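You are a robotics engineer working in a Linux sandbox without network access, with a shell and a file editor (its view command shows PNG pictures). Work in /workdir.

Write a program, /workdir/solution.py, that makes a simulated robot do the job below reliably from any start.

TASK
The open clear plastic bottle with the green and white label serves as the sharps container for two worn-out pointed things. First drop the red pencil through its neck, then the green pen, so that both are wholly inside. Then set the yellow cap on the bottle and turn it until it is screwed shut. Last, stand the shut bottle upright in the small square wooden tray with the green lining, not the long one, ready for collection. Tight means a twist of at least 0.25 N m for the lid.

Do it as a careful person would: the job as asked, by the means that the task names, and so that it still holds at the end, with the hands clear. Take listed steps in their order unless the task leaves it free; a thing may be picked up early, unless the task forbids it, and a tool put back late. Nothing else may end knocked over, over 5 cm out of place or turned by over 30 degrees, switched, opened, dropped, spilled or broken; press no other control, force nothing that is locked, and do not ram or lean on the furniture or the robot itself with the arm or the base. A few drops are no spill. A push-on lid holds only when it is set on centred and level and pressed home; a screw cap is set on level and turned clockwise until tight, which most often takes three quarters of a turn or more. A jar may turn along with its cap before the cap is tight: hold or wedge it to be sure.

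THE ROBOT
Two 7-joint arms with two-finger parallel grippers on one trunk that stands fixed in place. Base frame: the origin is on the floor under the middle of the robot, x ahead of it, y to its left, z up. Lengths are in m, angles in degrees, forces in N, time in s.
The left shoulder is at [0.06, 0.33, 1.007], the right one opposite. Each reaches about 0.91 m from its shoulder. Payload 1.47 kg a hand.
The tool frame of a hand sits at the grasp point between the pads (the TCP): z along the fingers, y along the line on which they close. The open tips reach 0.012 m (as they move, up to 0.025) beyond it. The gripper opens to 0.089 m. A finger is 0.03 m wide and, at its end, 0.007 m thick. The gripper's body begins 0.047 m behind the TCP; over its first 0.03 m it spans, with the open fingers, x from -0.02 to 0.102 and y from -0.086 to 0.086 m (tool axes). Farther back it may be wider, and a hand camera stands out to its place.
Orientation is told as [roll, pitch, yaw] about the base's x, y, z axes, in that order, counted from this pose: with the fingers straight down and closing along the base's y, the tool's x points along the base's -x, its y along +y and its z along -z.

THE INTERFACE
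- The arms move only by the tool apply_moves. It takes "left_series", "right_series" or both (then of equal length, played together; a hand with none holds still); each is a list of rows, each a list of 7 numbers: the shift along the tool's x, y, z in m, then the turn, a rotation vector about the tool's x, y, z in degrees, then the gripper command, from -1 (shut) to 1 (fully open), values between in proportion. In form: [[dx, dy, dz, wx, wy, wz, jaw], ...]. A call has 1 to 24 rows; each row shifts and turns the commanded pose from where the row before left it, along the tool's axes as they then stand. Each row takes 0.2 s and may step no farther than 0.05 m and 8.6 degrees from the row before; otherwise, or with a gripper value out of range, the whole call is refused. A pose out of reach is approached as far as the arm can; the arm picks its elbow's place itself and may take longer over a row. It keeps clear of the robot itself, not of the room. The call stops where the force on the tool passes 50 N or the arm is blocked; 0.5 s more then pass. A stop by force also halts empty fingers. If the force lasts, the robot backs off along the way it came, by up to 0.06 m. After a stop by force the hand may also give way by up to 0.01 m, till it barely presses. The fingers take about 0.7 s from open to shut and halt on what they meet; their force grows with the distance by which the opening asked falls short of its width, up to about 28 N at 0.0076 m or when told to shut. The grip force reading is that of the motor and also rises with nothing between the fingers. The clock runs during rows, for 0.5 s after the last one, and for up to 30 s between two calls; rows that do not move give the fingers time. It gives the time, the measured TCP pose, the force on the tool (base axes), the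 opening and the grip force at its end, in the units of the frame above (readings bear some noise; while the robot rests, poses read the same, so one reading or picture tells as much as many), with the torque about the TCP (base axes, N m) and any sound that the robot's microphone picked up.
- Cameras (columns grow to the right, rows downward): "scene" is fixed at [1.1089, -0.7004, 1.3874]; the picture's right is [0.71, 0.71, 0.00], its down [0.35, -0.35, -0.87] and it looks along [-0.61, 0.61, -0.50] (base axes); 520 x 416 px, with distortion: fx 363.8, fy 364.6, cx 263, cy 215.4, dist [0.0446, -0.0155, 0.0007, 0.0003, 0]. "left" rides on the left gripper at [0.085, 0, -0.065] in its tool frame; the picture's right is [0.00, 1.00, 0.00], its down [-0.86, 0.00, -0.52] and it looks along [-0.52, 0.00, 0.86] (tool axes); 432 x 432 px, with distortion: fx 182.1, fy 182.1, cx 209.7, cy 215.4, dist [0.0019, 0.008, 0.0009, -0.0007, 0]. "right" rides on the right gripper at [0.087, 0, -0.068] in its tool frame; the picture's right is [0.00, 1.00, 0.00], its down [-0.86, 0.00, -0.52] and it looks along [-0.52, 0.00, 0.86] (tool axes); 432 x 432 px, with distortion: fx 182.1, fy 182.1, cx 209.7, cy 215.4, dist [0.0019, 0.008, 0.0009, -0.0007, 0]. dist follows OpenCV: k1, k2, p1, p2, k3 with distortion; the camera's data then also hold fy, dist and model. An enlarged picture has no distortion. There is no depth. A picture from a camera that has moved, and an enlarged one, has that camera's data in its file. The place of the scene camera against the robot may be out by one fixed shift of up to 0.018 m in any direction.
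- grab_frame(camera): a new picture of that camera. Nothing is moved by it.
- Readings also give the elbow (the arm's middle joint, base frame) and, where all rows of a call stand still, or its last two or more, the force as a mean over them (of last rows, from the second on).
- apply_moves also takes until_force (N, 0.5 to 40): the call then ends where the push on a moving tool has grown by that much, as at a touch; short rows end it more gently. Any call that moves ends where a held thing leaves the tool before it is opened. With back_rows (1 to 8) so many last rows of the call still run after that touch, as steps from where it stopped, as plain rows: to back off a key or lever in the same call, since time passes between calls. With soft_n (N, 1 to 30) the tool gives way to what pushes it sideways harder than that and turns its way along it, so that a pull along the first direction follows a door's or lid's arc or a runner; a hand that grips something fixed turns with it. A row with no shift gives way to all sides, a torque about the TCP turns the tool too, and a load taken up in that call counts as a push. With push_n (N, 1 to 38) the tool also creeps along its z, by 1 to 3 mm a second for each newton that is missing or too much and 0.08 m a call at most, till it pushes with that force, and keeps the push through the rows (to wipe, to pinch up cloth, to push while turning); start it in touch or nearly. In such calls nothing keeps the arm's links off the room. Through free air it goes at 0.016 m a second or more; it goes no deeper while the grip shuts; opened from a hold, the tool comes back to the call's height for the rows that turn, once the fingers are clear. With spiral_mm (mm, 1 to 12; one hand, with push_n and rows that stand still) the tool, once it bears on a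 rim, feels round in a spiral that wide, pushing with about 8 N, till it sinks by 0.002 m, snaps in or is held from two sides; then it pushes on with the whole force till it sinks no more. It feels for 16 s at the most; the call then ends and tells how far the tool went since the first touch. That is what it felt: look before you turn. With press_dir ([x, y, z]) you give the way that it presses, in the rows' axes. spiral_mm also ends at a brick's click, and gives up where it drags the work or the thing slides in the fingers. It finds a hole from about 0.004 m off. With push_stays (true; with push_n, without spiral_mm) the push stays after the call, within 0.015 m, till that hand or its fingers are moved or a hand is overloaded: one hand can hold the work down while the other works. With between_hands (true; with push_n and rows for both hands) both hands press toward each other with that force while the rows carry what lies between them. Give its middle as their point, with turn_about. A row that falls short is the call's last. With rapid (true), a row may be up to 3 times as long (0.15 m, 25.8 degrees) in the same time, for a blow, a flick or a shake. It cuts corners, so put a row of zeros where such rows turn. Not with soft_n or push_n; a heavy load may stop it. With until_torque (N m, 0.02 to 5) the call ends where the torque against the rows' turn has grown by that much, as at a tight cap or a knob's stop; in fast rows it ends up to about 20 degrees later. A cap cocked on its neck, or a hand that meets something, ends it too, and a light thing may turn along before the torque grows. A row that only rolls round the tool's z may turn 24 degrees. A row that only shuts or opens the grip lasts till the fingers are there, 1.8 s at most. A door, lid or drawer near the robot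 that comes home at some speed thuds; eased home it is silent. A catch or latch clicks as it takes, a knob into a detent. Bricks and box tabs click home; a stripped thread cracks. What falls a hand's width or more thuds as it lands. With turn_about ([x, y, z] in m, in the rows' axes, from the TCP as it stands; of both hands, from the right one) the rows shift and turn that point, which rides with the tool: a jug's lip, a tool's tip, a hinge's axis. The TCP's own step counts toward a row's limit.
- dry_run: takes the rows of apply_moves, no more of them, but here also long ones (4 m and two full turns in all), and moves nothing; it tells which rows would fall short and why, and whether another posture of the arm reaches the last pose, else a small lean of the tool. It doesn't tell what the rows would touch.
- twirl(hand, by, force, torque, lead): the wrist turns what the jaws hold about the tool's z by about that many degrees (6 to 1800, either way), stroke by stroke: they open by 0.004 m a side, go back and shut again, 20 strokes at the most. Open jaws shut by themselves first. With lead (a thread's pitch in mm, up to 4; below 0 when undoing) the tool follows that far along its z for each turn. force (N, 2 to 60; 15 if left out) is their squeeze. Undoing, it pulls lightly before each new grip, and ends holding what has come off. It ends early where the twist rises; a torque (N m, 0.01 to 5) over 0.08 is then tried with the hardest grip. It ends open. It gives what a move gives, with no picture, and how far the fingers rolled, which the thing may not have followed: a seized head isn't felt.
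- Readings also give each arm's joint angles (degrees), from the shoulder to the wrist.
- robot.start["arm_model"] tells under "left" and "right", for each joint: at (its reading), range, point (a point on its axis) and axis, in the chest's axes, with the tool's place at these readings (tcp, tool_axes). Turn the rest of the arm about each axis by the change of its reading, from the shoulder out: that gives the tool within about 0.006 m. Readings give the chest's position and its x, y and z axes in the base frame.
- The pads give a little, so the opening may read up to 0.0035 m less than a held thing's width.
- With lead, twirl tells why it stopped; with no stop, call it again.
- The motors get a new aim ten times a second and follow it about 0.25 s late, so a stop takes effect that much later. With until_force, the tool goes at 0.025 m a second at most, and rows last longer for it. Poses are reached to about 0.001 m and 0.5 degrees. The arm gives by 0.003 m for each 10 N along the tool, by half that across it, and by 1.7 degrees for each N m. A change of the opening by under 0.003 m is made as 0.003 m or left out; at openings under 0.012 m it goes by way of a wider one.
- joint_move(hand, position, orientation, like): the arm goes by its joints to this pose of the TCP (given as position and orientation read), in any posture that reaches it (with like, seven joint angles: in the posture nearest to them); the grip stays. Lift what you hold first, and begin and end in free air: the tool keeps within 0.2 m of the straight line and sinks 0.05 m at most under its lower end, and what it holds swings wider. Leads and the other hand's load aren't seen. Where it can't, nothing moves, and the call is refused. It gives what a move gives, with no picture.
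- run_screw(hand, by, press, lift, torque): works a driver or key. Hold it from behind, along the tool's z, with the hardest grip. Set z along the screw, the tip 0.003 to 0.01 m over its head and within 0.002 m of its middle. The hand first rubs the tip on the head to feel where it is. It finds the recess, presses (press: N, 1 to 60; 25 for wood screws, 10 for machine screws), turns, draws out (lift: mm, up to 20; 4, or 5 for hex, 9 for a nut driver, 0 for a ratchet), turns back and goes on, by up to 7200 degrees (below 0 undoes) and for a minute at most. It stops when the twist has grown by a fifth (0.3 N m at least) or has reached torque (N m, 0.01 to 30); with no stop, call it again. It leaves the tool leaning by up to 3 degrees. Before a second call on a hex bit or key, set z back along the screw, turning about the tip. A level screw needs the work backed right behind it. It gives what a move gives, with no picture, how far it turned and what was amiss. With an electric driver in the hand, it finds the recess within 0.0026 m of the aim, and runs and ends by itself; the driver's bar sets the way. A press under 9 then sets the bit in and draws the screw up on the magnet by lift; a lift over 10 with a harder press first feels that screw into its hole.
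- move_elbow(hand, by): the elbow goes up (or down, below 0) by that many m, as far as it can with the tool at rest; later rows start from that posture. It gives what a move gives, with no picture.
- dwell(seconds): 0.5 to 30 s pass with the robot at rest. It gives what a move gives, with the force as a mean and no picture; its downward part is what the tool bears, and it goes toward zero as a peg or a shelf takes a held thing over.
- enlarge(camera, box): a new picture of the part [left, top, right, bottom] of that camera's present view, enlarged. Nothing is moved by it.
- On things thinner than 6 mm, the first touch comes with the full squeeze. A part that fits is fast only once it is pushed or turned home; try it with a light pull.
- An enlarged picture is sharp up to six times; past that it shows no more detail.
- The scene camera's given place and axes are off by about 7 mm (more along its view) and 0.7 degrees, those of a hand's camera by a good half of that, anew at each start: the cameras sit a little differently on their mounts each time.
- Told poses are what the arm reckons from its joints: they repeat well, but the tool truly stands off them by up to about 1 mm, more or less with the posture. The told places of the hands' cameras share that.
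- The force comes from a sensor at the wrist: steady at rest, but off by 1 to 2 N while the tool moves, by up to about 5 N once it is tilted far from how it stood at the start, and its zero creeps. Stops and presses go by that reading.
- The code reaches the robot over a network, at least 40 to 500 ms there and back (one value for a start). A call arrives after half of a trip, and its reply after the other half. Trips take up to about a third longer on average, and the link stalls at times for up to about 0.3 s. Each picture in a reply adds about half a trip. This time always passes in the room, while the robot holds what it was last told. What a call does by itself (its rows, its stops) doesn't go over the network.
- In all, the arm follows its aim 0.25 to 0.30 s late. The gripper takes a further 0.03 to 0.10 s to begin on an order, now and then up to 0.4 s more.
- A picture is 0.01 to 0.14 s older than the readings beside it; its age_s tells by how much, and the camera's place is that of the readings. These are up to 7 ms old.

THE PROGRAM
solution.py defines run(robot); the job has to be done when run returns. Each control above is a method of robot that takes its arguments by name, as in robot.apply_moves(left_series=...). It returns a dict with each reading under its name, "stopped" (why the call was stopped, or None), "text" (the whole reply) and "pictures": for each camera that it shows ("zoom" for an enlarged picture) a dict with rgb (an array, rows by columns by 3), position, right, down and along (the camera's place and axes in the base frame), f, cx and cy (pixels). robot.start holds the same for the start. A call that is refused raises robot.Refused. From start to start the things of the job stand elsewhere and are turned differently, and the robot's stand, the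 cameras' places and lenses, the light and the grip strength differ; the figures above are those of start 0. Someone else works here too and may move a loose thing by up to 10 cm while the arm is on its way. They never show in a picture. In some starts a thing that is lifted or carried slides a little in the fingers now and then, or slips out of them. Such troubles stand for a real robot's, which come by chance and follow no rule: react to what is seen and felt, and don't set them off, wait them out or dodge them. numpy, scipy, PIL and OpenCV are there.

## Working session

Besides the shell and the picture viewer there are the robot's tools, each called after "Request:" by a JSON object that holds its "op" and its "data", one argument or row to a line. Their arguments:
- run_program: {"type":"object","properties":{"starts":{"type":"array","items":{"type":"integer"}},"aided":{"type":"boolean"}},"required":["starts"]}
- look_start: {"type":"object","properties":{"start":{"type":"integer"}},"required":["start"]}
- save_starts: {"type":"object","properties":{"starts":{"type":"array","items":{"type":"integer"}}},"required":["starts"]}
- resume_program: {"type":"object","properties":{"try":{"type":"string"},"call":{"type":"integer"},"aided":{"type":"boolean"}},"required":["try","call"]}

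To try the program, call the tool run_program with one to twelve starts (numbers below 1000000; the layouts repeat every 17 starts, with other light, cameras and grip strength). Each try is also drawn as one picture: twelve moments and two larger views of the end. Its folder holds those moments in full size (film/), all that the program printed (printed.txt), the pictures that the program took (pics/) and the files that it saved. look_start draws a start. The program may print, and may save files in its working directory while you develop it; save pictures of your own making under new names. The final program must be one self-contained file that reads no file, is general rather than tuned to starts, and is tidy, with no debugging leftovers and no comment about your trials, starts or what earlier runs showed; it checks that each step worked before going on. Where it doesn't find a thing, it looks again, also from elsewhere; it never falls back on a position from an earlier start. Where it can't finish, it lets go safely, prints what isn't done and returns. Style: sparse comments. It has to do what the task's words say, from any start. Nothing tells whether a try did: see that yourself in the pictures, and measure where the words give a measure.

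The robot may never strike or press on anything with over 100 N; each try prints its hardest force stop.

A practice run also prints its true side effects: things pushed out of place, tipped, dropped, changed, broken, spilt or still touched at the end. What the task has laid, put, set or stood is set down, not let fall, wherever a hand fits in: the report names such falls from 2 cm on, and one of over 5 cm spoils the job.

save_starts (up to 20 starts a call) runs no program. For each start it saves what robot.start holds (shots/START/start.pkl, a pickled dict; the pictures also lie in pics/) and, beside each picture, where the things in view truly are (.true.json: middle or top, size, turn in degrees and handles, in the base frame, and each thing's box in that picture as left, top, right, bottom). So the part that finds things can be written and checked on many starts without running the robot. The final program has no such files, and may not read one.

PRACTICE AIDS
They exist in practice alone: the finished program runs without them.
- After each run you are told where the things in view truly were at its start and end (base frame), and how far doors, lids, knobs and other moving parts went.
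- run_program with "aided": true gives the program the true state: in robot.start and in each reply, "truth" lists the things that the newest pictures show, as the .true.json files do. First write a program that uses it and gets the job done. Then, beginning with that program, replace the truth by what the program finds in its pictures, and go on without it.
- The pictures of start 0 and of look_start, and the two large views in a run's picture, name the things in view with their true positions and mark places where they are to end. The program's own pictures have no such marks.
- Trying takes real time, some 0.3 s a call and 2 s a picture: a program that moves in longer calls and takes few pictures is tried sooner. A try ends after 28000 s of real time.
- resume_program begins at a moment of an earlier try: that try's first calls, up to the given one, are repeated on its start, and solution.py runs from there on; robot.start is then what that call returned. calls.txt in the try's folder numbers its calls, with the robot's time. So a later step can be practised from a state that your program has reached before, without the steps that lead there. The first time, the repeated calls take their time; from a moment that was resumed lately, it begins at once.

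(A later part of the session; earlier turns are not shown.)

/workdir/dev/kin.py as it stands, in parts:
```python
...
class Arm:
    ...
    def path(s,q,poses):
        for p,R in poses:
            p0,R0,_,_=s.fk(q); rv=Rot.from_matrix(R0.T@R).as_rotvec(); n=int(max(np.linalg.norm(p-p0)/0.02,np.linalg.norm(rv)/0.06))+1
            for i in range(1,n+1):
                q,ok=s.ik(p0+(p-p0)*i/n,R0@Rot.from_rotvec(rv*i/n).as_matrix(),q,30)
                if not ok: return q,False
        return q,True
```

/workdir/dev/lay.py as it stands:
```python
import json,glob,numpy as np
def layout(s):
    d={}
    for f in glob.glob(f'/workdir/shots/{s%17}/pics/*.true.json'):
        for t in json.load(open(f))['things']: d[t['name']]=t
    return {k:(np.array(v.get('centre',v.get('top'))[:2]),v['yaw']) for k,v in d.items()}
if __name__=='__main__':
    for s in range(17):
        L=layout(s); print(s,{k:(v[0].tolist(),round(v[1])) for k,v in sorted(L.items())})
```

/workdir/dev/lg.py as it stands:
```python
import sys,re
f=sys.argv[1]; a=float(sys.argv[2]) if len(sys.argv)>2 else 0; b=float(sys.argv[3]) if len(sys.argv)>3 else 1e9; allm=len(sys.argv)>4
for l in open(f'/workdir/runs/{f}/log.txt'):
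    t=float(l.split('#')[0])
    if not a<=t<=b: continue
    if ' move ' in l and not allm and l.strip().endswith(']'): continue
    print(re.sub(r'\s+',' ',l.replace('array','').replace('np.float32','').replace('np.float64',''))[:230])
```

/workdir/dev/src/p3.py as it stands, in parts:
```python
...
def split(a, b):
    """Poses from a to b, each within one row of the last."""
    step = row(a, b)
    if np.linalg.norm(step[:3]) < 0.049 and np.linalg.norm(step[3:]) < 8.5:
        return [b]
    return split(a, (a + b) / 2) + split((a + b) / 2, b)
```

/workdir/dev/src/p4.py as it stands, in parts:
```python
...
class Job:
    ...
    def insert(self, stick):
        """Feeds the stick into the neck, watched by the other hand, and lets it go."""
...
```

Request:
{"op": "run_program", "data": {
  "starts": [24,28,51,53,56,57,58,77,78,79]
}}

```text
start 24: the program ran to its end; ended at 147 s after 81 calls; force stops 0; side effects: none; picture: runs/020_start24/film.png
truly, at the start (base frame, m): pencil middle [0.65, -0.119, 0.754], turned 100.0 degrees; water bottle middle [0.524, 0.022, 0.856], turned -62.0 degrees; pen middle [0.573, -0.432, 0.755], turned -51.0 degrees; weighing tray top [0.581, 0.299, 0.755], turned 8.0 degrees
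truly, at the end (base frame, m): pencil middle [0.65, -0.119, 0.754], turned 100.0 degrees; water bottle middle [0.584, 0.299, 0.861], turned -62.0 degrees; pen middle [0.573, -0.432, 0.755], turned -51.0 degrees; weighing tray top [0.581, 0.299, 0.755], turned 8.0 degrees; lid middle [0.584, 0.299, 0.965], turned 6.0 degrees; weighing tray middle [0.581, 0.299, 0.758], turned 8.0 degrees
truly, parts that move: clock rocker turns from -6 (shut) to 6 (open) degrees: -6 at the start, -6 to -6 on the way, -6 at the end; clock start button slides from 0 (shut) to 3 (open) mm: -0 at the start, -0 to -0 on the way, -0 at the end; clock minutes button slides from 0 (shut) to 3 (open) mm: -0 at the start, -0 to -0 on the way, -0 at the end; clock reset button slides from 0 (shut) to 3 (open) mm: -0 at the start, -0 to -0 on the way, -0 at the end; clock power switch slides from 0 (shut) to 14 (open) mm: 14 at the start, 14 to 14 on the way, 14 at the end; battery lid turns from 0 (shut) to 88 (open) degrees: -0 at the start, -0 to -0 on the way, -0 at the end; battery lid catch slides from 0 (shut) to 9 (open) mm: 0 at the start, 0 to 0 on the way, 0 at the end; ink pad lid turns from 0 (shut) to 130 (open) degrees: -0 at the start, -0 to -0 on the way, -0 at the end

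start 28: the program ran to its end; ended at 155 s after 81 calls; force stops 0; side effects: none; picture: runs/020_start28/film.png
truly, at the start (base frame, m): pencil middle [0.634, -0.031, 0.754], turned 91.0 degrees; water bottle middle [0.563, -0.049, 0.856], turned 59.0 degrees; pen middle [0.658, -0.509, 0.755], turned 14.0 degrees; weighing tray top [0.639, 0.199, 0.755], turned 94.0 degrees
truly, at the end (base frame, m): pencil middle [0.634, -0.031, 0.754], turned 91.0 degrees; water bottle middle [0.641, 0.198, 0.861], turned 58.0 degrees; pen middle [0.658, -0.509, 0.755], turned 14.0 degrees; weighing tray top [0.639, 0.199, 0.755], turned 94.0 degrees; lid middle [0.641, 0.198, 0.965], turned 8.0 degrees
truly, parts that move: clock rocker turns from -6 (shut) to 6 (open) degrees: -6 at the start, -6 to -6 on the way, -6 at the end; clock minutes button slides from 0 (shut) to 3 (open) mm: -0 at the start, -0 to -0 on the way, -0 at the end; clock start button slides from 0 (shut) to 3 (open) mm: -0 at the start, -0 to -0 on the way, -0 at the end; battery lid turns from 0 (shut) to 88 (open) degrees: -0 at the start, -0 to -0 on the way, -0 at the end; battery lid catch slides from 0 (shut) to 9 (open) mm: 0 at the start, 0 to 0 on the way, 0 at the end; ink pad lid turns from 0 (shut) to 130 (open) degrees: -0 at the start, -0 to -0 on the way, -0 at the end

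start 51: the program ran to its end; ended at 164 s after 103 calls; force stops 0; side effects: none; picture: runs/020_start51/film.png
truly, at the start (base frame, m): pencil middle [0.446, -0.298, 0.754], turned 65.0 degrees; water bottle middle [0.489, 0.134, 0.856], turned 25.0 degrees; pen middle [0.603, -0.491, 0.755], turned 164.0 degrees; weighing tray top [0.626, 0.301, 0.755], turned -93.0 degrees
truly, at the end (base frame, m): pencil middle [0.446, -0.298, 0.754], turned 65.0 degrees; water bottle middle [0.628, 0.3, 0.861], turned 25.0 degrees; pen middle [0.603, -0.491, 0.755], turned 164.0 degrees; weighing tray top [0.626, 0.301, 0.755], turned -93.0 degrees; lid middle [0.628, 0.3, 0.965], turned 11.0 degrees; weighing tray middle [0.626, 0.301, 0.758], turned -93.0 degrees
truly, parts that move: clock rocker turns from -6 (shut) to 6 (open) degrees: -6 at the start, -6 to -6 on the way, -6 at the end; clock start button slides from 0 (shut) to 3 (open) mm: -0 at the start, -0 to -0 on the way, -0 at the end; clock minutes button slides from 0 (shut) to 3 (open) mm: -0 at the start, -0 to -0 on the way, -0 at the end; clock reset button slides from 0 (shut) to 3 (open) mm: -0 at the start, -0 to -0 on the way, -0 at the end; clock power switch slides from 0 (shut) to 14 (open) mm: 14 at the start, 14 to 14 on the way, 14 at the end; battery lid turns from 0 (shut) to 88 (open) degrees: -0 at the start, -0 to -0 on the way, -0 at the end; battery lid catch slides from 0 (shut) to 9 (open) mm: 0 at the start, 0 to 0 on the way, 0 at the end; ink pad lid turns from 0 (shut) to 130 (open) degrees: -0 at the start, -0 to -0 on the way, -0 at the end

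start 53: the program ran to its end; ended at 183 s after 111 calls; force stops 0; side effects: none; picture: runs/020_start53/film.png
truly, at the start (base frame, m): pencil middle [0.618, 0.032, 0.754], turned -151.0 degrees; water bottle middle [0.636, -0.135, 0.856], turned -13.0 degrees; pen middle [0.615, -0.325, 0.755], turned 104.0 degrees; weighing tray top [0.586, 0.314, 0.755], turned 156.0 degrees
truly, at the end (base frame, m): pencil middle [0.618, 0.032, 0.754], turned -151.0 degrees; water bottle middle [0.589, 0.313, 0.861], turned -13.0 degrees; pen middle [0.615, -0.325, 0.755], turned 104.0 degrees; weighing tray top [0.586, 0.314, 0.755], turned 156.0 degrees; lid middle [0.589, 0.313, 0.965], turned 11.0 degrees; weighing tray middle [0.586, 0.314, 0.758], turned 156.0 degrees
truly, parts that move: clock rocker turns from -6 (shut) to 6 (open) degrees: -6 at the start, -6 to -6 on the way, -6 at the end; clock minutes button slides from 0 (shut) to 3 (open) mm: -0 at the start, -0 to -0 on the way, -0 at the end; clock start button slides from 0 (shut) to 3 (open) mm: -0 at the start, -0 to -0 on the way, -0 at the end; clock reset button slides from 0 (shut) to 3 (open) mm: -0 at the start, -0 to -0 on the way, -0 at the end; battery lid turns from 0 (shut) to 88 (open) degrees: -0 at the start, -0 to -0 on the way, -0 at the end; battery lid catch slides from 0 (shut) to 9 (open) mm: 0 at the start, 0 to 0 on the way, 0 at the end; ink pad lid turns from 0 (shut) to 130 (open) degrees: -0 at the start, -0 to -0 on the way, -0 at the end

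start 56: the program ran to its end; ended at 162 s after 113 calls; force stops 0; side effects: none; picture: runs/020_start56/film.png
truly, at the start (base frame, m): pencil middle [0.564, -0.176, 0.754], turned 108.0 degrees; water bottle middle [0.636, -0.034, 0.856], turned 36.0 degrees; pen middle [0.595, -0.5, 0.755], turned -135.0 degrees; weighing tray top [0.583, 0.226, 0.755], turned 31.0 degrees
truly, at the end (base frame, m): pencil middle [0.564, -0.176, 0.754], turned 108.0 degrees; water bottle middle [0.581, 0.226, 0.861], turned 34.0 degrees; pen middle [0.595, -0.5, 0.755], turned -135.0 degrees; weighing tray top [0.583, 0.226, 0.755], turned 31.0 degrees; lid middle [0.581, 0.226, 0.965], turned 8.0 degrees
truly, parts that move: clock rocker turns from -6 (shut) to 6 (open) degrees: -6 at the start, -6 to -6 on the way, -6 at the end; clock power switch slides from 0 (shut) to 14 (open) mm: 14 at the start, 14 to 14 on the way, 14 at the end; clock minutes button slides from 0 (shut) to 3 (open) mm: -0 at the start, -0 to -0 on the way, -0 at the end; clock start button slides from 0 (shut) to 3 (open) mm: -0 at the start, -0 to -0 on the way, -0 at the end; clock reset button slides from 0 (shut) to 3 (open) mm: -0 at the start, -0 to -0 on the way, -0 at the end; battery lid turns from 0 (shut) to 88 (open) degrees: -0 at the start, -0 to -0 on the way, -0 at the end; ink pad lid turns from 0 (shut) to 130 (open) degrees: -0 at the start, -0 to -0 on the way, -0 at the end; battery lid catch slides from 0 (shut) to 9 (open) mm: 0 at the start, 0 to 0 on the way, 0 at the end

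start 57: the program ran to its end; ended at 134 s after 77 calls; force stops 0; side effects: none; picture: runs/020_start57/film.png
truly, at the start (base frame, m): pencil middle [0.586, -0.14, 0.754], turned 79.0 degrees; water bottle middle [0.624, 0.058, 0.856], turned -41.0 degrees; pen middle [0.712, -0.195, 0.755], turned -86.0 degrees; weighing tray top [0.785, 0.108, 0.755], turned -79.0 degrees
truly, at the end (base frame, m): pencil middle [0.586, -0.14, 0.754], turned 79.0 degrees; water bottle middle [0.786, 0.105, 0.862], turned -42.0 degrees; pen middle [0.712, -0.195, 0.755], turned -86.0 degrees; weighing tray top [0.785, 0.108, 0.755], turned -79.0 degrees
truly, parts that move: clock minutes button slides from 0 (shut) to 3 (open) mm: -0 at the start, -0 to -0 on the way, -0 at the end; clock start button slides from 0 (shut) to 3 (open) mm: -0 at the start, -0 to -0 on the way, -0 at the end; clock rocker turns from -6 (shut) to 6 (open) degrees: -6 at the start, -6 to -6 on the way, -6 at the end; clock reset button slides from 0 (shut) to 3 (open) mm: -0 at the start, -0 to -0 on the way, -0 at the end; clock power switch slides from 0 (shut) to 14 (open) mm: 14 at the start, 14 to 14 on the way, 14 at the end; battery lid turns from 0 (shut) to 88 (open) degrees: -0 at the start, -0 to -0 on the way, -0 at the end; battery lid catch slides from 0 (shut) to 9 (open) mm: 0 at the start, 0 to 0 on the way, 0 at the end; ink pad lid turns from 0 (shut) to 130 (open) degrees: -0 at the start, -0 to -0 on the way, -0 at the end

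start 58: the program ran to its end; ended at 165 s after 80 calls; force stops 0; side effects: none; picture: runs/020_start58/film.png
truly, at the start (base frame, m): pencil middle [0.65, -0.119, 0.754], turned 100.0 degrees; water bottle middle [0.524, 0.022, 0.856], turned -62.0 degrees; pen middle [0.573, -0.432, 0.755], turned -51.0 degrees; weighing tray top [0.581, 0.299, 0.755], turned 8.0 degrees
truly, at the end (base frame, m): pencil middle [0.65, -0.119, 0.754], turned 100.0 degrees; water bottle middle [0.581, 0.299, 0.861], turned -62.0 degrees; pen middle [0.573, -0.432, 0.755], turned -51.0 degrees; weighing tray top [0.581, 0.299, 0.755], turned 8.0 degrees; lid middle [0.581, 0.299, 0.965], turned 7.0 degrees; weighing tray middle [0.581, 0.299, 0.758], turned 8.0 degrees
truly, parts that move: clock rocker turns from -6 (shut) to 6 (open) degrees: -6 at the start, -6 to -6 on the way, -6 at the end; clock start button slides from 0 (shut) to 3 (open) mm: -0 at the start, -0 to -0 on the way, -0 at the end; clock minutes button slides from 0 (shut) to 3 (open) mm: -0 at the start, -0 to -0 on the way, -0 at the end; clock reset button slides from 0 (shut) to 3 (open) mm: -0 at the start, -0 to -0 on the way, -0 at the end; clock power switch slides from 0 (shut) to 14 (open) mm: 14 at the start, 14 to 14 on the way, 14 at the end; battery lid turns from 0 (shut) to 88 (open) degrees: -0 at the start, -0 to -0 on the way, -0 at the end; battery lid catch slides from 0 (shut) to 9 (open) mm: 0 at the start, 0 to 0 on the way, 0 at the end; ink pad lid turns from 0 (shut) to 130 (open) degrees: -0 at the start, -0 to -0 on the way, -0 at the end

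start 77: the program ran to its end; ended at 180 s after 121 calls; force stops 0; side effects: none; picture: runs/020_start77/film.png
truly, at the start (base frame, m): pencil middle [0.549, -0.186, 0.754], turned -129.0 degrees; water bottle middle [0.575, 0.104, 0.856], turned 174.0 degrees; pen middle [0.53, -0.091, 0.755], turned -178.0 degrees; weighing tray top [0.546, 0.302, 0.755], turned -109.0 degrees
truly, at the end (base frame, m): pencil middle [0.549, -0.186, 0.754], turned -129.0 degrees; water bottle middle [0.549, 0.301, 0.861], turned 170.0 degrees; pen middle [0.53, -0.091, 0.755], turned -178.0 degrees; weighing tray top [0.546, 0.302, 0.755], turned -109.0 degrees; lid middle [0.549, 0.301, 0.965], turned 10.0 degrees; weighing tray middle [0.546, 0.302, 0.758], turned -109.0 degrees
truly, parts that move: clock rocker turns from -6 (shut) to 6 (open) degrees: -6 at the start, -6 to -6 on the way, -6 at the end; clock start button slides from 0 (shut) to 3 (open) mm: -0 at the start, -0 to -0 on the way, -0 at the end; clock minutes button slides from 0 (shut) to 3 (open) mm: -0 at the start, -0 to -0 on the way, -0 at the end; clock reset button slides from 0 (shut) to 3 (open) mm: -0 at the start, -0 to -0 on the way, -0 at the end; clock power switch slides from 0 (shut) to 14 (open) mm: 14 at the start, 14 to 14 on the way, 14 at the end; battery lid turns from 0 (shut) to 88 (open) degrees: -0 at the start, -0 to -0 on the way, -0 at the end; battery lid catch slides from 0 (shut) to 9 (open) mm: 0 at the start, 0 to 0 on the way, 0 at the end; ink pad lid turns from 0 (shut) to 130 (open) degrees: -0 at the start, -0 to -0 on the way, -0 at the end
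Could not screw the cap on: stopped in row 7 (left hand): the held thing left the tool.

start 78: the program ran to its end; ended at 133 s after 79 calls; force stops 0; side effects: none; picture: runs/020_start78/film.png
truly, at the start (base frame, m): pencil middle [0.668, -0.166, 0.754], turned 86.0 degrees; water bottle middle [0.551, -0.07, 0.856], turned 99.0 degrees; pen middle [0.524, -0.321, 0.755], turned -17.0 degrees; weighing tray top [0.64, 0.351, 0.755], turned 76.0 degrees
truly, at the end (base frame, m): pencil middle [0.668, -0.166, 0.754], turned 86.0 degrees; water bottle middle [0.638, 0.35, 0.861], turned 99.0 degrees; pen middle [0.524, -0.321, 0.755], turned -17.0 degrees; weighing tray top [0.64, 0.351, 0.755], turned 76.0 degrees; lid middle [0.638, 0.35, 0.965], turned 7.0 degrees; weighing tray middle [0.64, 0.351, 0.758], turned 76.0 degrees
truly, parts that move: clock rocker turns from -6 (shut) to 6 (open) degrees: -6 at the start, -6 to -6 on the way, -6 at the end; clock start button slides from 0 (shut) to 3 (open) mm: -0 at the start, -0 to -0 on the way, -0 at the end; clock minutes button slides from 0 (shut) to 3 (open) mm: -0 at the start, -0 to -0 on the way, -0 at the end; clock reset button slides from 0 (shut) to 3 (open) mm: -0 at the start, -0 to -0 on the way, -0 at the end; battery lid turns from 0 (shut) to 88 (open) degrees: -0 at the start, -0 to -0 on the way, -0 at the end; ink pad lid turns from 0 (shut) to 130 (open) degrees: -0 at the start, -0 to -0 on the way, -0 at the end; kitchen scale tare button slides from 0 (shut) to 2 (open) mm: -0 at the start, -0 to -0 on the way, -0 at the end

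start 79: the program ran to its end; ended at 130 s after 79 calls; force stops 0; side effects: none; picture: runs/020_start79/film.png
truly, at the start (base frame, m): pencil middle [0.634, -0.031, 0.754], turned 91.0 degrees; water bottle middle [0.563, -0.049, 0.856], turned 59.0 degrees; pen middle [0.658, -0.509, 0.755], turned 14.0 degrees; weighing tray top [0.639, 0.199, 0.755], turned 94.0 degrees
truly, at the end (base frame, m): pencil middle [0.634, -0.031, 0.754], turned 91.0 degrees; water bottle middle [0.644, 0.198, 0.861], turned 59.0 degrees; pen middle [0.658, -0.509, 0.755], turned 14.0 degrees; weighing tray top [0.639, 0.199, 0.755], turned 94.0 degrees; lid middle [0.644, 0.198, 0.965], turned 7.0 degrees
truly, parts that move: clock rocker turns from -6 (shut) to 6 (open) degrees: -6 at the start, -6 to -6 on the way, -6 at the end; clock minutes button slides from 0 (shut) to 3 (open) mm: -0 at the start, -0 to -0 on the way, -0 at the end; clock start button slides from 0 (shut) to 3 (open) mm: -0 at the start, -0 to -0 on the way, -0 at the end; clock reset button slides from 0 (shut) to 3 (open) mm: -0 at the start, -0 to -0 on the way, -0 at the end; battery lid turns from 0 (shut) to 88 (open) degrees: -0 at the start, -0 to -0 on the way, -0 at the end; battery lid catch slides from 0 (shut) to 9 (open) mm: 0 at the start, 0 to 0 on the way, 0 at the end; ink pad lid turns from 0 (shut) to 130 (open) degrees: -0 at the start, -0 to -0 on the way, -0 at the end
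```

```bash
cd /workdir; grep -h "set down\| seated " runs/020_*/log.txt | cut -d' ' -f2-5 | cut -c1-28 | sort | tr '\n' ';'; echo; python3 dev/lg.py 020_start77 | grep -B8 -A6 "TROUBLE" | cut -c1-200
```

```text
seated 0.0002999999999999669;seated 0.0006999999999999229;seated 0.0040000000000000036;seated 0.006000000000000005 ;seated 0.006299999999999972 ;seated 0.00649999999999995 [;seated 0.00649999999999995 [;seated 0.006599999999999939 ;seated 0.00660000000000005 [;seated 0.009099999999999886 ;set down -0.0002503616117410;set down -0.0002503616117410;set down -0.0004167273222817;set down -0.0006503616117408;set down -5.036161174109665e;set down 0.00014963838825910;set down 0.00024963838825898;set down 0.00034963838825897;set down 0.00044963838825895;set down 0.00054963838825894;set down 0.00064963838825893;set down 0.00094963838825901;set down 4.963838825889234e-;
23.4#20 near left bottle 0.012 [0.5783 0.1084 0.9475] (([0.3246]), (0.38951082229614253), (0.0)) 0.8666666666666667 0.0004308371163914664 
26.3#22 near left bottle 0.012 [0.5882 0.1043 0.9475] (([0.3969]), (0.47630660533905034), (0.0)) 0.8666666666666667 0.0018503660173174433 
26.3#22 calib left [-0.2 -4.3 -5.5] [ 0.24 -0.14 -0.1 ] cost 4.1 [0.5739 0.1043 0.9475] [-0. -0.1 0.1 0.1 0.1 0.1 -0.1 0.1 -0.2] 
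31.6#32 survey [0.5737 0.1012 0.9475] (([0.2077, 0.2202, 0.2548, 0.2431]), (0.9767455965280534), (0.19423824548721313)) 
31.6#32 relocate [0.5737 0.1012 0.9475] [0.6 0.025 0.75 ] 111 
41.5#36 near left bottle 0.012 [0.5736 0.1054 0.9475] (([0.2902]), (0.34819200038909903), (0.0)) 0.8444444444444444 0.0012742414833345496 
46.8#40 took neck 0.026 [ 0.0002 0.0003 -0.0005 -0.5063 0.1817 0.1139] [-0.3, 0.1, 0.0] 
48.9#41 move left [0.597, 0.027, 0.995, 150.538, 10.448, -5.902] rows 7 miss [0.9, -0.0, 0.6, -0.0, 0.0, 0.1] j [-16, 30, 59, 90, -30, 63, 18] stopped in row 7 (left hand): the held thing left the too
48.9#41 TROUBLE screw the cap on stopped in row 7 (left hand): the held thing left the tool 
64.3#56 survey [0.5961 0.0343 0.9475] (([0.2541, 0.1434, 0.2663, 0.2253]), (0.9423509329557418), (0.18738584518432616)) 
80.1#61 near left bottle 0.012 [0.596 0.0386 0.9475] (([0.3854]), (0.46245549917221074), (0.0)) 0.8888888888888888 0.0010008546873753932 
83.2#64 near left bottle 0.012 [0.5953 0.0387 0.9475] (([0.3797]), (0.45558986663818357), (0.0)) 0.8888888888888888 0.0009316994860412711 
85.6#67 near left bottle 0.012 [0.5958 0.0383 0.9475] (([0.3851]), (0.4620616793632507), (0.0)) 0.8222222222222222 0.001009267007663598 
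90.4#70 hold 0.0616 [0.4, 0.7, 1.1] 
90.4#70 cap yaws [(44, 17, -6), (54, 18, -16), (64, 18, -24), (74, 17, -26), (84, 17, -24), (94, 17, -17), (104, 16, -7), (114, 14, 4), (124, 14, 16), (134, 15, 21), (144, 15, 16), (154, 14, 13), (164
```

```bash
cd /workdir; cat > dev/mv.py <<'E'
import glob,re,sys,numpy as np
sys.path.insert(0,'dev')
from lay import layout
np.set_printoptions(precision=3,suppress=True)
vec=lambda s:np.array(s.replace(',',' ').split(),float)
for d in sorted(glob.glob('runs/01[2-9]_*')+glob.glob('runs/02[1-9]_*')):
    try: L=open(d+'/log.txt').read().split('\n')
    except: continue
    s=int(d.split('start')[1]); lay=layout(s)
    for i,l in enumerate(L):
        m=re.search(r'TROUBLE drop the (\w+) in (.*)',l)
        if not m or 'not found' in l or 'reach' in l or 'bottle' in l: continue
        n=m.group(1); ln={'pen':0.142,'pencil':0.172}[n]
        def mid(x):
            v=re.findall(r'\[([^\]]*)\]',x); t,w=vec(v[0]),vec(v[1]); return (t-w*ln/2)[:2],round(np.degrees(np.arctan2(w[1],w[0])))
        nx=[x for x in L[i:] if f' stick {n} (' in x]
        if 'no longer' in l: a=lay[n][0],lay[n][1]
        else:
            x=[x for x in L[:i] if ' move ' in x and 'lean' not in x]; x=[y for y in x[-2:] if 'stopped' in y or y is x[-1]][0]; a=vec(re.findall(r'\[([^\]]*)\]',x)[0])[:3],''
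        b=mid(nx[0]) if nx else None
        print(d[5:],n,'MOVED' if 'no longer' in l else 'slip',*a,'->',*(b or ['lost']), b and round(float(np.linalg.norm(b[0]-a[0][:2])),3), b and round(min(np.hypot(b[0][0]-0.06,b[0][1]-y) for y in (0.33,-0.33)),3))
E
python3 dev/mv.py
```

```text
012_start24 pencil slip [ 0.514 -0.059  1.088]  -> [ 0.65  -0.108] 89 0.144 0.63
012_start28 pencil slip [ 0.531 -0.067  1.088]  -> [ 0.634 -0.019] 89 0.114 0.653
012_start29 pencil MOVED [ 0.601 -0.116] -105.0 -> [ 0.68  -0.076] -105 0.089 0.67
013_start44 pen MOVED [ 0.524 -0.321] -17.0 -> [ 0.526 -0.32 ] -19 0.002 0.466
013_start50 pen MOVED [ 0.546 -0.123] 51.0 -> [ 0.558 -0.206] 48 0.084 0.513
013_start51 pencil slip [0.493 0.051 1.088]  -> lost None None
014_start24 pencil slip [ 0.61  -0.12   0.807]  -> [ 0.632 -0.118] 100 0.022 0.61
014_start24 pencil slip [ 0.513 -0.06   1.088]  -> lost None None
014_start28 pencil slip [ 0.63  -0.14   0.806]  -> [ 0.63  -0.125] 92 0.015 0.606
014_start28 pen slip [ 0.61  -0.46   0.807]  -> [ 0.657 -0.503] 12 0.064 0.622
014_start28 pen slip [ 0.61  -0.46   0.806]  -> [ 0.658 -0.502] 12 0.064 0.622
014_start28 pen slip [ 0.61  -0.46   0.807]  -> [ 0.611 -0.474] -48 0.014 0.57
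014_start28 pen slip [ 0.59  -0.46   0.806]  -> [ 0.638 -0.459] -75 0.048 0.593
014_start28 pen slip [ 0.534 -0.067  1.088]  -> [ 0.673 -0.16 ] -123 0.167 0.637
014_start53 pencil slip [0.59  0.02  0.807]  -> [0.591 0.025] -3 0.005 0.613
014_start53 pen slip [ 0.516 -0.083  1.102]  -> [ 0.611 -0.324] 105 0.259 0.551
014_start55 pen slip [ 0.59  -0.16   0.806]  -> [ 0.593 -0.172] -64 0.013 0.556
015_start24 pen slip [ 0.59  -0.4    0.806]  -> [ 0.576 -0.427] -53 0.03 0.525
015_start24 pen slip [ 0.508 -0.108  0.906]  -> lost None None
015_start56 pencil slip [ 0.596 -0.161  0.906]  -> [ 0.589 -0.118] -81 0.043 0.57
015_start56 pen slip [ 0.598 -0.159  0.906]  -> [ 0.565 -0.085] -70 0.081 0.562
015_start58 pen slip [ 0.59  -0.4    0.806]  -> [ 0.608 -0.327] -99 0.075 0.548
015_start58 pen slip [ 0.59  -0.3    0.806]  -> [ 0.584 -0.316] -121 0.017 0.524
015_start65 pencil MOVED [ 0.553 -0.075] -108.0 -> [ 0.622 -0.115] -108 0.08 0.602
018_start57 pencil slip [ 0.648 -0.072  0.906]  -> [ 0.646 -0.048] -60 0.024 0.651
018_start57 pen slip [ 0.673 -0.16   0.806]  -> [ 0.671 -0.173] -88 0.014 0.631
018_start66 pencil MOVED [ 0.631 -0.108] 12.0 -> [ 0.644 -0.039] 13 0.07 0.653
018_start67 pencil MOVED [ 0.684 -0.268] 76.0 -> [ 0.643 -0.18 ] 80 0.097 0.602
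018_start68 pen slip [ 0.575 -0.46   0.807]  -> [ 0.598 -0.463] 39 0.023 0.554
019_start72 pen MOVED [ 0.523 -0.178] 100.0 -> [ 0.59  -0.129] 85 0.083 0.567
019_start72 pen slip [ 0.623 -0.12   0.806]  -> [ 0.611 -0.125] 83 0.013 0.588
019_start77 pen slip [ 0.633 -0.06   0.805]  -> [ 0.57  -0.082] -177 0.066 0.567
019_start77 pen slip [ 0.633 -0.06   0.807]  -> [ 0.63  -0.058] -177 0.004 0.632
019_start78 pencil slip [ 0.543 -0.092  1.058]  -> [ 0.69  -0.045] -140 0.154 0.691
019_start78 pencil slip [ 0.544 -0.093  1.06 ]  -> [ 0.611 -0.034] -106 0.089 0.626
019_start78 pen MOVED [ 0.524 -0.321] -17.0 -> [ 0.527 -0.321] -18 0.003 0.467
019_start79 pencil slip [ 0.625 -0.14   0.806]  -> [ 0.624 -0.14 ] -88 0.001 0.595
019_start81 pen MOVED [ 0.659 -0.353] -37.0 -> [ 0.676 -0.304] -41 0.052 0.617
```

```bash
cd /workdir; cat dev/build.sh; cat dev/src/p1.py; cat dev/src/p3.py
```

```text
#!/bin/bash
cd /workdir/dev/src
if [ "$1" = final ]; then cat p1.py p2.py p3.py p4.py | grep -v '#dbg$' > /workdir/solution.py; else cat p1.py p2.py p3.py p4.py "$@" > /workdir/solution.py; fi
cd /workdir && python3 -B -c "import solution" && wc -l solution.py
"""Drop the pencil and the pen into the bottle, screw its cap on and stand it in the square tray."""
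from collections import namedtuple

import cv2
import numpy as np
from scipy import ndimage
from scipy.optimize import least_squares
from scipy.spatial.transform import Rotation

HANDS = ('left', 'right')
SIDE = {'left': 1, 'right': -1}
OTHER = {'left': 'right', 'right': 'left'}
UP = np.array([0.0, 0.0, 1.0])
POINT_DOWN = np.diag([-1.0, 1.0, -1.0])
FULL_GAP = 0.0889

TABLE = 0.75
WORK_AREA = [(0.34, 0.88), (-0.66, 0.6)]
MID_TABLE = 0.16
LOOKOUTS = (0.6, 0.19, 1.18, 5), (0.52, 0.3, 1.2, 0), (0.62, 0.16, 1.12, 80), (0.5, 0.18, 1.15, 180)
TRAVEL, LEVEL_TRAVEL = TABLE + 0.28, TABLE + 0.34
BOTTLE_RADIUS = 0.032
MOUTH = TABLE + 0.213
RING_RADIUS, RING = 0.0152, TABLE + 0.1975
CAP_RADIUS, CAP_HEIGHT = 0.01555, 0.012
TRAY_HALF, TRAY_FLOOR, TRAY_RIM = 0.037, TABLE + 0.005, TABLE + 0.016
TIGHT, TIGHT_ENOUGH = 0.36, 0.31
MOST_SLIPS, MOST_TROUBLES = 16, 6

# Distances run from the tip; band is the coloured part of the barrel.
Stick = namedtuple('Stick', 'name colour length radius band')
PENCIL = Stick('pencil', 'red', 0.172, 0.0038, (0.014, 0.149))
PEN = Stick('pen', 'green', 0.142, 0.005, (0.053, 0.135))
STICK_GRIP, PINCH_HEIGHT = 0.085, 0.0262
GRIP_WIDTHS = {'pencil': (0.003, 0.016), 'pen': (0.003, 0.016), 'cap': (0.027, 0.036), 'neck': (0.022, 0.038),
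               'bottle': (0.058, 0.068)}


def note(*a):  #dbg
    with open('log.txt', 'a') as f: print(f'{note.time:.1f}#{note.calls}', *a, file=f)  #dbg
note.time, note.calls = 0, 0  #dbg
np.set_printoptions(precision=4, suppress=True, linewidth=200)  #dbg
class Trouble(Exception):
    """A step could not be done."""


def heading(degrees):
    a = np.radians(degrees)
    return np.stack([np.cos(a), np.sin(a), np.zeros_like(a)], -1)


def bearing(vector):
    return np.degrees(np.arctan2(vector[..., 1], vector[..., 0]))


def wrap(degrees):
    return (degrees + 180) % 360 - 180


def at(point, z):
    return np.array([point[0], point[1], z])


def apart(a, b):
    return np.linalg.norm(a[..., :2] - b[..., :2], axis=-1)


def pose(point, yaw, lean=0.0, toward=0.0):
    """Position, yaw, and the fingers' lean out of the plumb line as a level vector in degrees."""
    return np.r_[point, yaw, lean * heading(toward)[:2]]


def swing(lean):
    return Rotation.from_rotvec([lean[1], -lean[0], 0], degrees=True).as_matrix()


def tool_axes(q):
    return swing(q[4:]) @ Rotation.from_euler('z', q[3], degrees=True).as_matrix() @ POINT_DOWN


class Rig:
    """The two arms and their cameras."""

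    def __init__(self, robot):
        self.robot = robot
        self.state = dict(robot.start)
        self.jaw = {h: 1.0 for h in HANDS}
        self.mount = {h: np.zeros(6) for h in HANDS}
        self.sightings = {h: [] for h in HANDS}
        self.shoulder, self.lens, self.white = {}, {}, {}
        for h in HANDS:
            picture = robot.start['pictures'][h]
            self.shoulder[h] = np.add(self.state['chest position'], self.state['arm_model'][h]['point'][0])
            # The pale gripper body at the picture's foot serves as the white reference.
            body = np.median(picture['rgb'][400:, 130:300].reshape(-1, 3), 0) + 1.0
            self.white[h] = body / body[1]
            axes = self.axes(h)
            self.lens[h] = dict(picture, position=axes.T @ (picture['position'] - self.position(h)),
                                **{k: axes.T @ picture[k] for k in ('right', 'down', 'along')})

    def call(self, control, **arguments):
        reply = getattr(self.robot, control)(**arguments)
        self.state.update(reply)
        note.time, note.calls = reply.get('time', note.time), note.calls + 1  #dbg
        if note.calls > 800: raise RuntimeError('too many calls')  #dbg
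        if 'heard' in reply['text']: note([l for l in reply['text'].split('\n') if 'heard' in l])  #dbg
        return reply

    def position(self, hand):
        return np.array(self.state[hand + '_position'], float)

    def axes(self, hand):
        return Rotation.from_euler('xyz', self.state[hand + '_orientation'], degrees=True).as_matrix() @ POINT_DOWN

    def gap(self, hand):
        return self.state[hand + '_finger_gap']

    def wound(self, hand):
        """The last joint's angle, counted so that it falls as the hand turns clockwise."""
        return SIDE[hand] * self.state[hand + '_joint angles'][6]

    def pose(self, hand):
        axes, position = self.axes(hand), self.position(hand)
        lean = np.degrees(np.arccos(np.clip(-axes[2, 2], -1, 1))) * heading(bearing(axes[:, 2]))[:2]
        rough = self.outward(hand, position) + 180 + self.wound(hand)
        return np.r_[position, rough + wrap(bearing(swing(lean).T @ -axes[:, 0]) - rough), lean]

    def outward(self, hand, point):
        return bearing(point[..., :2] - self.shoulder[hand][:2])

    def nearer(self, point):
        return min(HANDS, key=lambda h: apart(point, self.shoulder[h]))

    def upright(self, hand, point, yaw):
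        return pose(point, self.unwound(hand, point, yaw))

    def unwound(self, hand, point, yaw):
        """The yaw as the wrist can take it: its one turn begins and ends facing outward."""
        out = self.outward(hand, point)
        return out + (yaw - out) % 360

    def swung_aside(self, hand, degrees):
        """The hand's pose, turned about its shoulder and away from the other hand."""
        q, shoulder = self.pose(hand), self.shoulder[hand]
        turn = Rotation.from_euler('z', SIDE[hand] * degrees, degrees=True).as_matrix()
        return np.r_[shoulder + turn @ (q[:3] - shoulder), q[3] + SIDE[hand] * degrees, turn[:2, :2] @ q[4:]]

    def stretch(self, hand, q):
        """How far the wrist is from the shoulder at this pose."""
        fingers = tool_axes(q)[:, 2]
        arm = q[:3] - 0.247 * fingers - self.shoulder[hand]
        along = arm @ fingers
        return np.hypot(along, np.linalg.norm(arm - along * fingers) - 0.076)

    def within_reach(self, hand, q):
        q = q.copy()
        while self.stretch(hand, q) > 0.632 and np.hypot(*q[4:]) < 60:
            q[4:] += 0.5 * heading(self.outward(hand, q))[:2]
        return q

    def track(self, hand, stops, step):
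        poses = [self.pose(hand)]
        for last, q in zip(poses + list(stops), stops):
            count = int(max(np.linalg.norm((q - last)[:3]) / step, np.linalg.norm((q - last)[3:]) / 7.5)) + 1
            for i in range(count):
                goal = self.within_reach(hand, last + (q - last) * (i + 1) / count)
                poses += split(poses[-1], goal)
        return poses[1:]

    def play(self, routes, step=0.04, **options):
        """Takes each hand through its poses; gives why it did not get to the end, if it did not."""
        tracks = {h: self.track(h, stops, step) for h, stops in routes.items()}
        total = max(map(len, tracks.values()))
        for first in range(0, total, 20):
            parts = {h: (t + t[-1:] * total)[first:min(first + 20, total)] for h, t in tracks.items()}
            rows = {}
            for h, part in parts.items():
                poses = [self.pose(h)] + split(self.pose(h), part[0]) + part[1:]
                rows[h + '_series'] = [row(a, b) + [self.jaw[h]] for a, b in zip(poses, poses[1:])]
            longest = max(map(len, rows.values()))
            rows = {key: r + [[0] * 6 + r[0][6:]] * (longest - len(r)) for key, r in rows.items()}
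            stopped = self.call('apply_moves', **rows, **options)['stopped']
            for h, part in parts.items(): note(f"move {h} {np.round(part[-1], 3).tolist()} rows {longest} miss {np.round((self.pose(h) - part[-1]) * [1e3, 1e3, 1e3, 1, 1, 1], 1).tolist()} j {np.round(self.state[h + '_joint angles']).astype(int).tolist()} {stopped or ''}")  #dbg
            if stopped:
                return stopped.split(';')[0]
            for h, part in parts.items():
                miss = self.pose(h) - part[-1]
                if np.linalg.norm(miss[:3]) > 0.01 or np.linalg.norm(miss[3:]) > 8:
                    note('SHORT', self.state['text'][:400])  #dbg
                    return f'the {h} arm could not reach its place'
        return None

    def move(self, hand, *stops, **options):
        return self.play({hand: stops}, **options)

    def roll(self, hand, yaw):
        """Turns the hand about its own axis."""
        by = self.pose(hand)[3] - yaw
        count = int(abs(by) / 20) + 1
        self.call('apply_moves', **{hand + '_series': [[0, 0, 0, 0, 0, by / count, self.jaw[hand]]] * count})
        note('roll', hand, round(by), round(self.pose(hand)[3] - yaw, 1), self.state['stopped'] or '')  #dbg

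    def set_gap(self, hand, gap):
        self.jaw[hand] = float(np.clip(2 * gap / FULL_GAP - 1, -1, 1))

    def grip(self, hand, gap):
        self.set_gap(hand, gap)
        return self.call('apply_moves', **{hand + '_series': [[0, 0, 0, 0, 0, 0, self.jaw[hand]]]})

    def picture(self, hand, box):
        return self.call('enlarge', camera=hand, box=[int(v) for v in box])['pictures']['zoom']

    def view(self, hand, picture):
        return View(picture, self.mount[hand], self.white[hand])

    def look(self, hand, point, radius):
        """An enlarged view of the ball of this radius about the point."""
        lens = self.lens[hand]
        seen = self.axes(hand).T @ (point - self.position(hand)) - lens['position']
        u, v, depth = (seen @ lens[k] for k in ('right', 'down', 'along'))
        depth = max(depth, 0.02)
        size = lens['rgb'].shape[0]
        half = int(np.clip(lens['f'] * radius * np.linalg.norm(seen) / depth ** 2, size / 12, size / 2))
        u, v = np.clip([lens['cx'] + lens['f'] * u / depth, lens['cy'] + lens['f'] * v / depth], half, size - half)
        return self.view(hand, self.picture(hand, [u - half, v - half, u + half, v + half]))

    def panorama(self, hand):
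        """Two enlarged pictures side by side, of all that the camera sees past the fingers."""
        size = len(self.lens[hand]['rgb']) // 2
        halves = [self.picture(hand, [u, 30, u + size, 30 + size]) for u in (0, size)]
        return self.view(hand, dict(halves[0], rgb=np.hstack([half['rgb'] for half in halves])))

    def calibrate(self, hand, sights):
        """Corrects the camera's mount from several sights (view, point) of one thing at a known height.

        Gives the thing's place, or None if the sights disagree.
        """
        groups = self.sightings[hand] + [sights]

        def hits(mount, group):
            for view, point in group:
                eye, axes = view.camera(mount)
                ray = axes @ view.axes.T @ (point - view.eye)
                yield eye + ray * (point[2] - eye[2]) / ray[2], ray / np.linalg.norm(ray)

        def scatter(mount, group):
            points, rays = map(np.array, zip(*hits(mount, group)))
            centre = np.average(points, 0, rays[:, 2] ** 2)
            return centre, np.cross(points - centre, rays).ravel()

        spread = np.array([0.002, 0.002, 0.005, 0.004, 0.004, 0.004])
        fit = least_squares(lambda m: np.concatenate([m / spread] + [scatter(m, g)[1] / 0.0004 for g in groups]),
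                            self.mount[hand], x_scale=spread)
        note('calib', hand, np.round(fit.x[:3] * 1e3, 1), np.round(np.degrees(fit.x[3:]), 2), 'cost', round(fit.cost, 1), scatter(fit.x, sights)[0], np.round(scatter(fit.x, sights)[1] * 1e3, 1))  #dbg
        if fit.cost > 12 + 3 * len(groups):
            return None
        self.sightings[hand], self.mount[hand] = groups, fit.x
        return scatter(fit.x, sights)[0]

    def viewpoint(self, hand, eye, yaw, lean=0.0, toward=0.0):
        """The pose that puts the hand's camera at eye."""
        q = pose(eye, yaw, lean, toward)
        q[:3] -= tool_axes(q) @ self.lens[hand]['position']
        q[3] = self.unwound(hand, q, yaw)
        return q


def row(a, b):
    axes = tool_axes(a)
    turn = Rotation.from_matrix(axes.T @ tool_axes(b)).as_rotvec(degrees=True)
    return [float(v) for v in np.r_[axes.T @ (b - a)[:3], turn]]


def split(a, b):
    """Poses from a to b, each within one row of the last."""
    step = row(a, b)
    if np.linalg.norm(step[:3]) < 0.049 and np.linalg.norm(step[3:]) < 8.5:
        return [b]
    return split(a, (a + b) / 2) + split((a + b) / 2, b)
```

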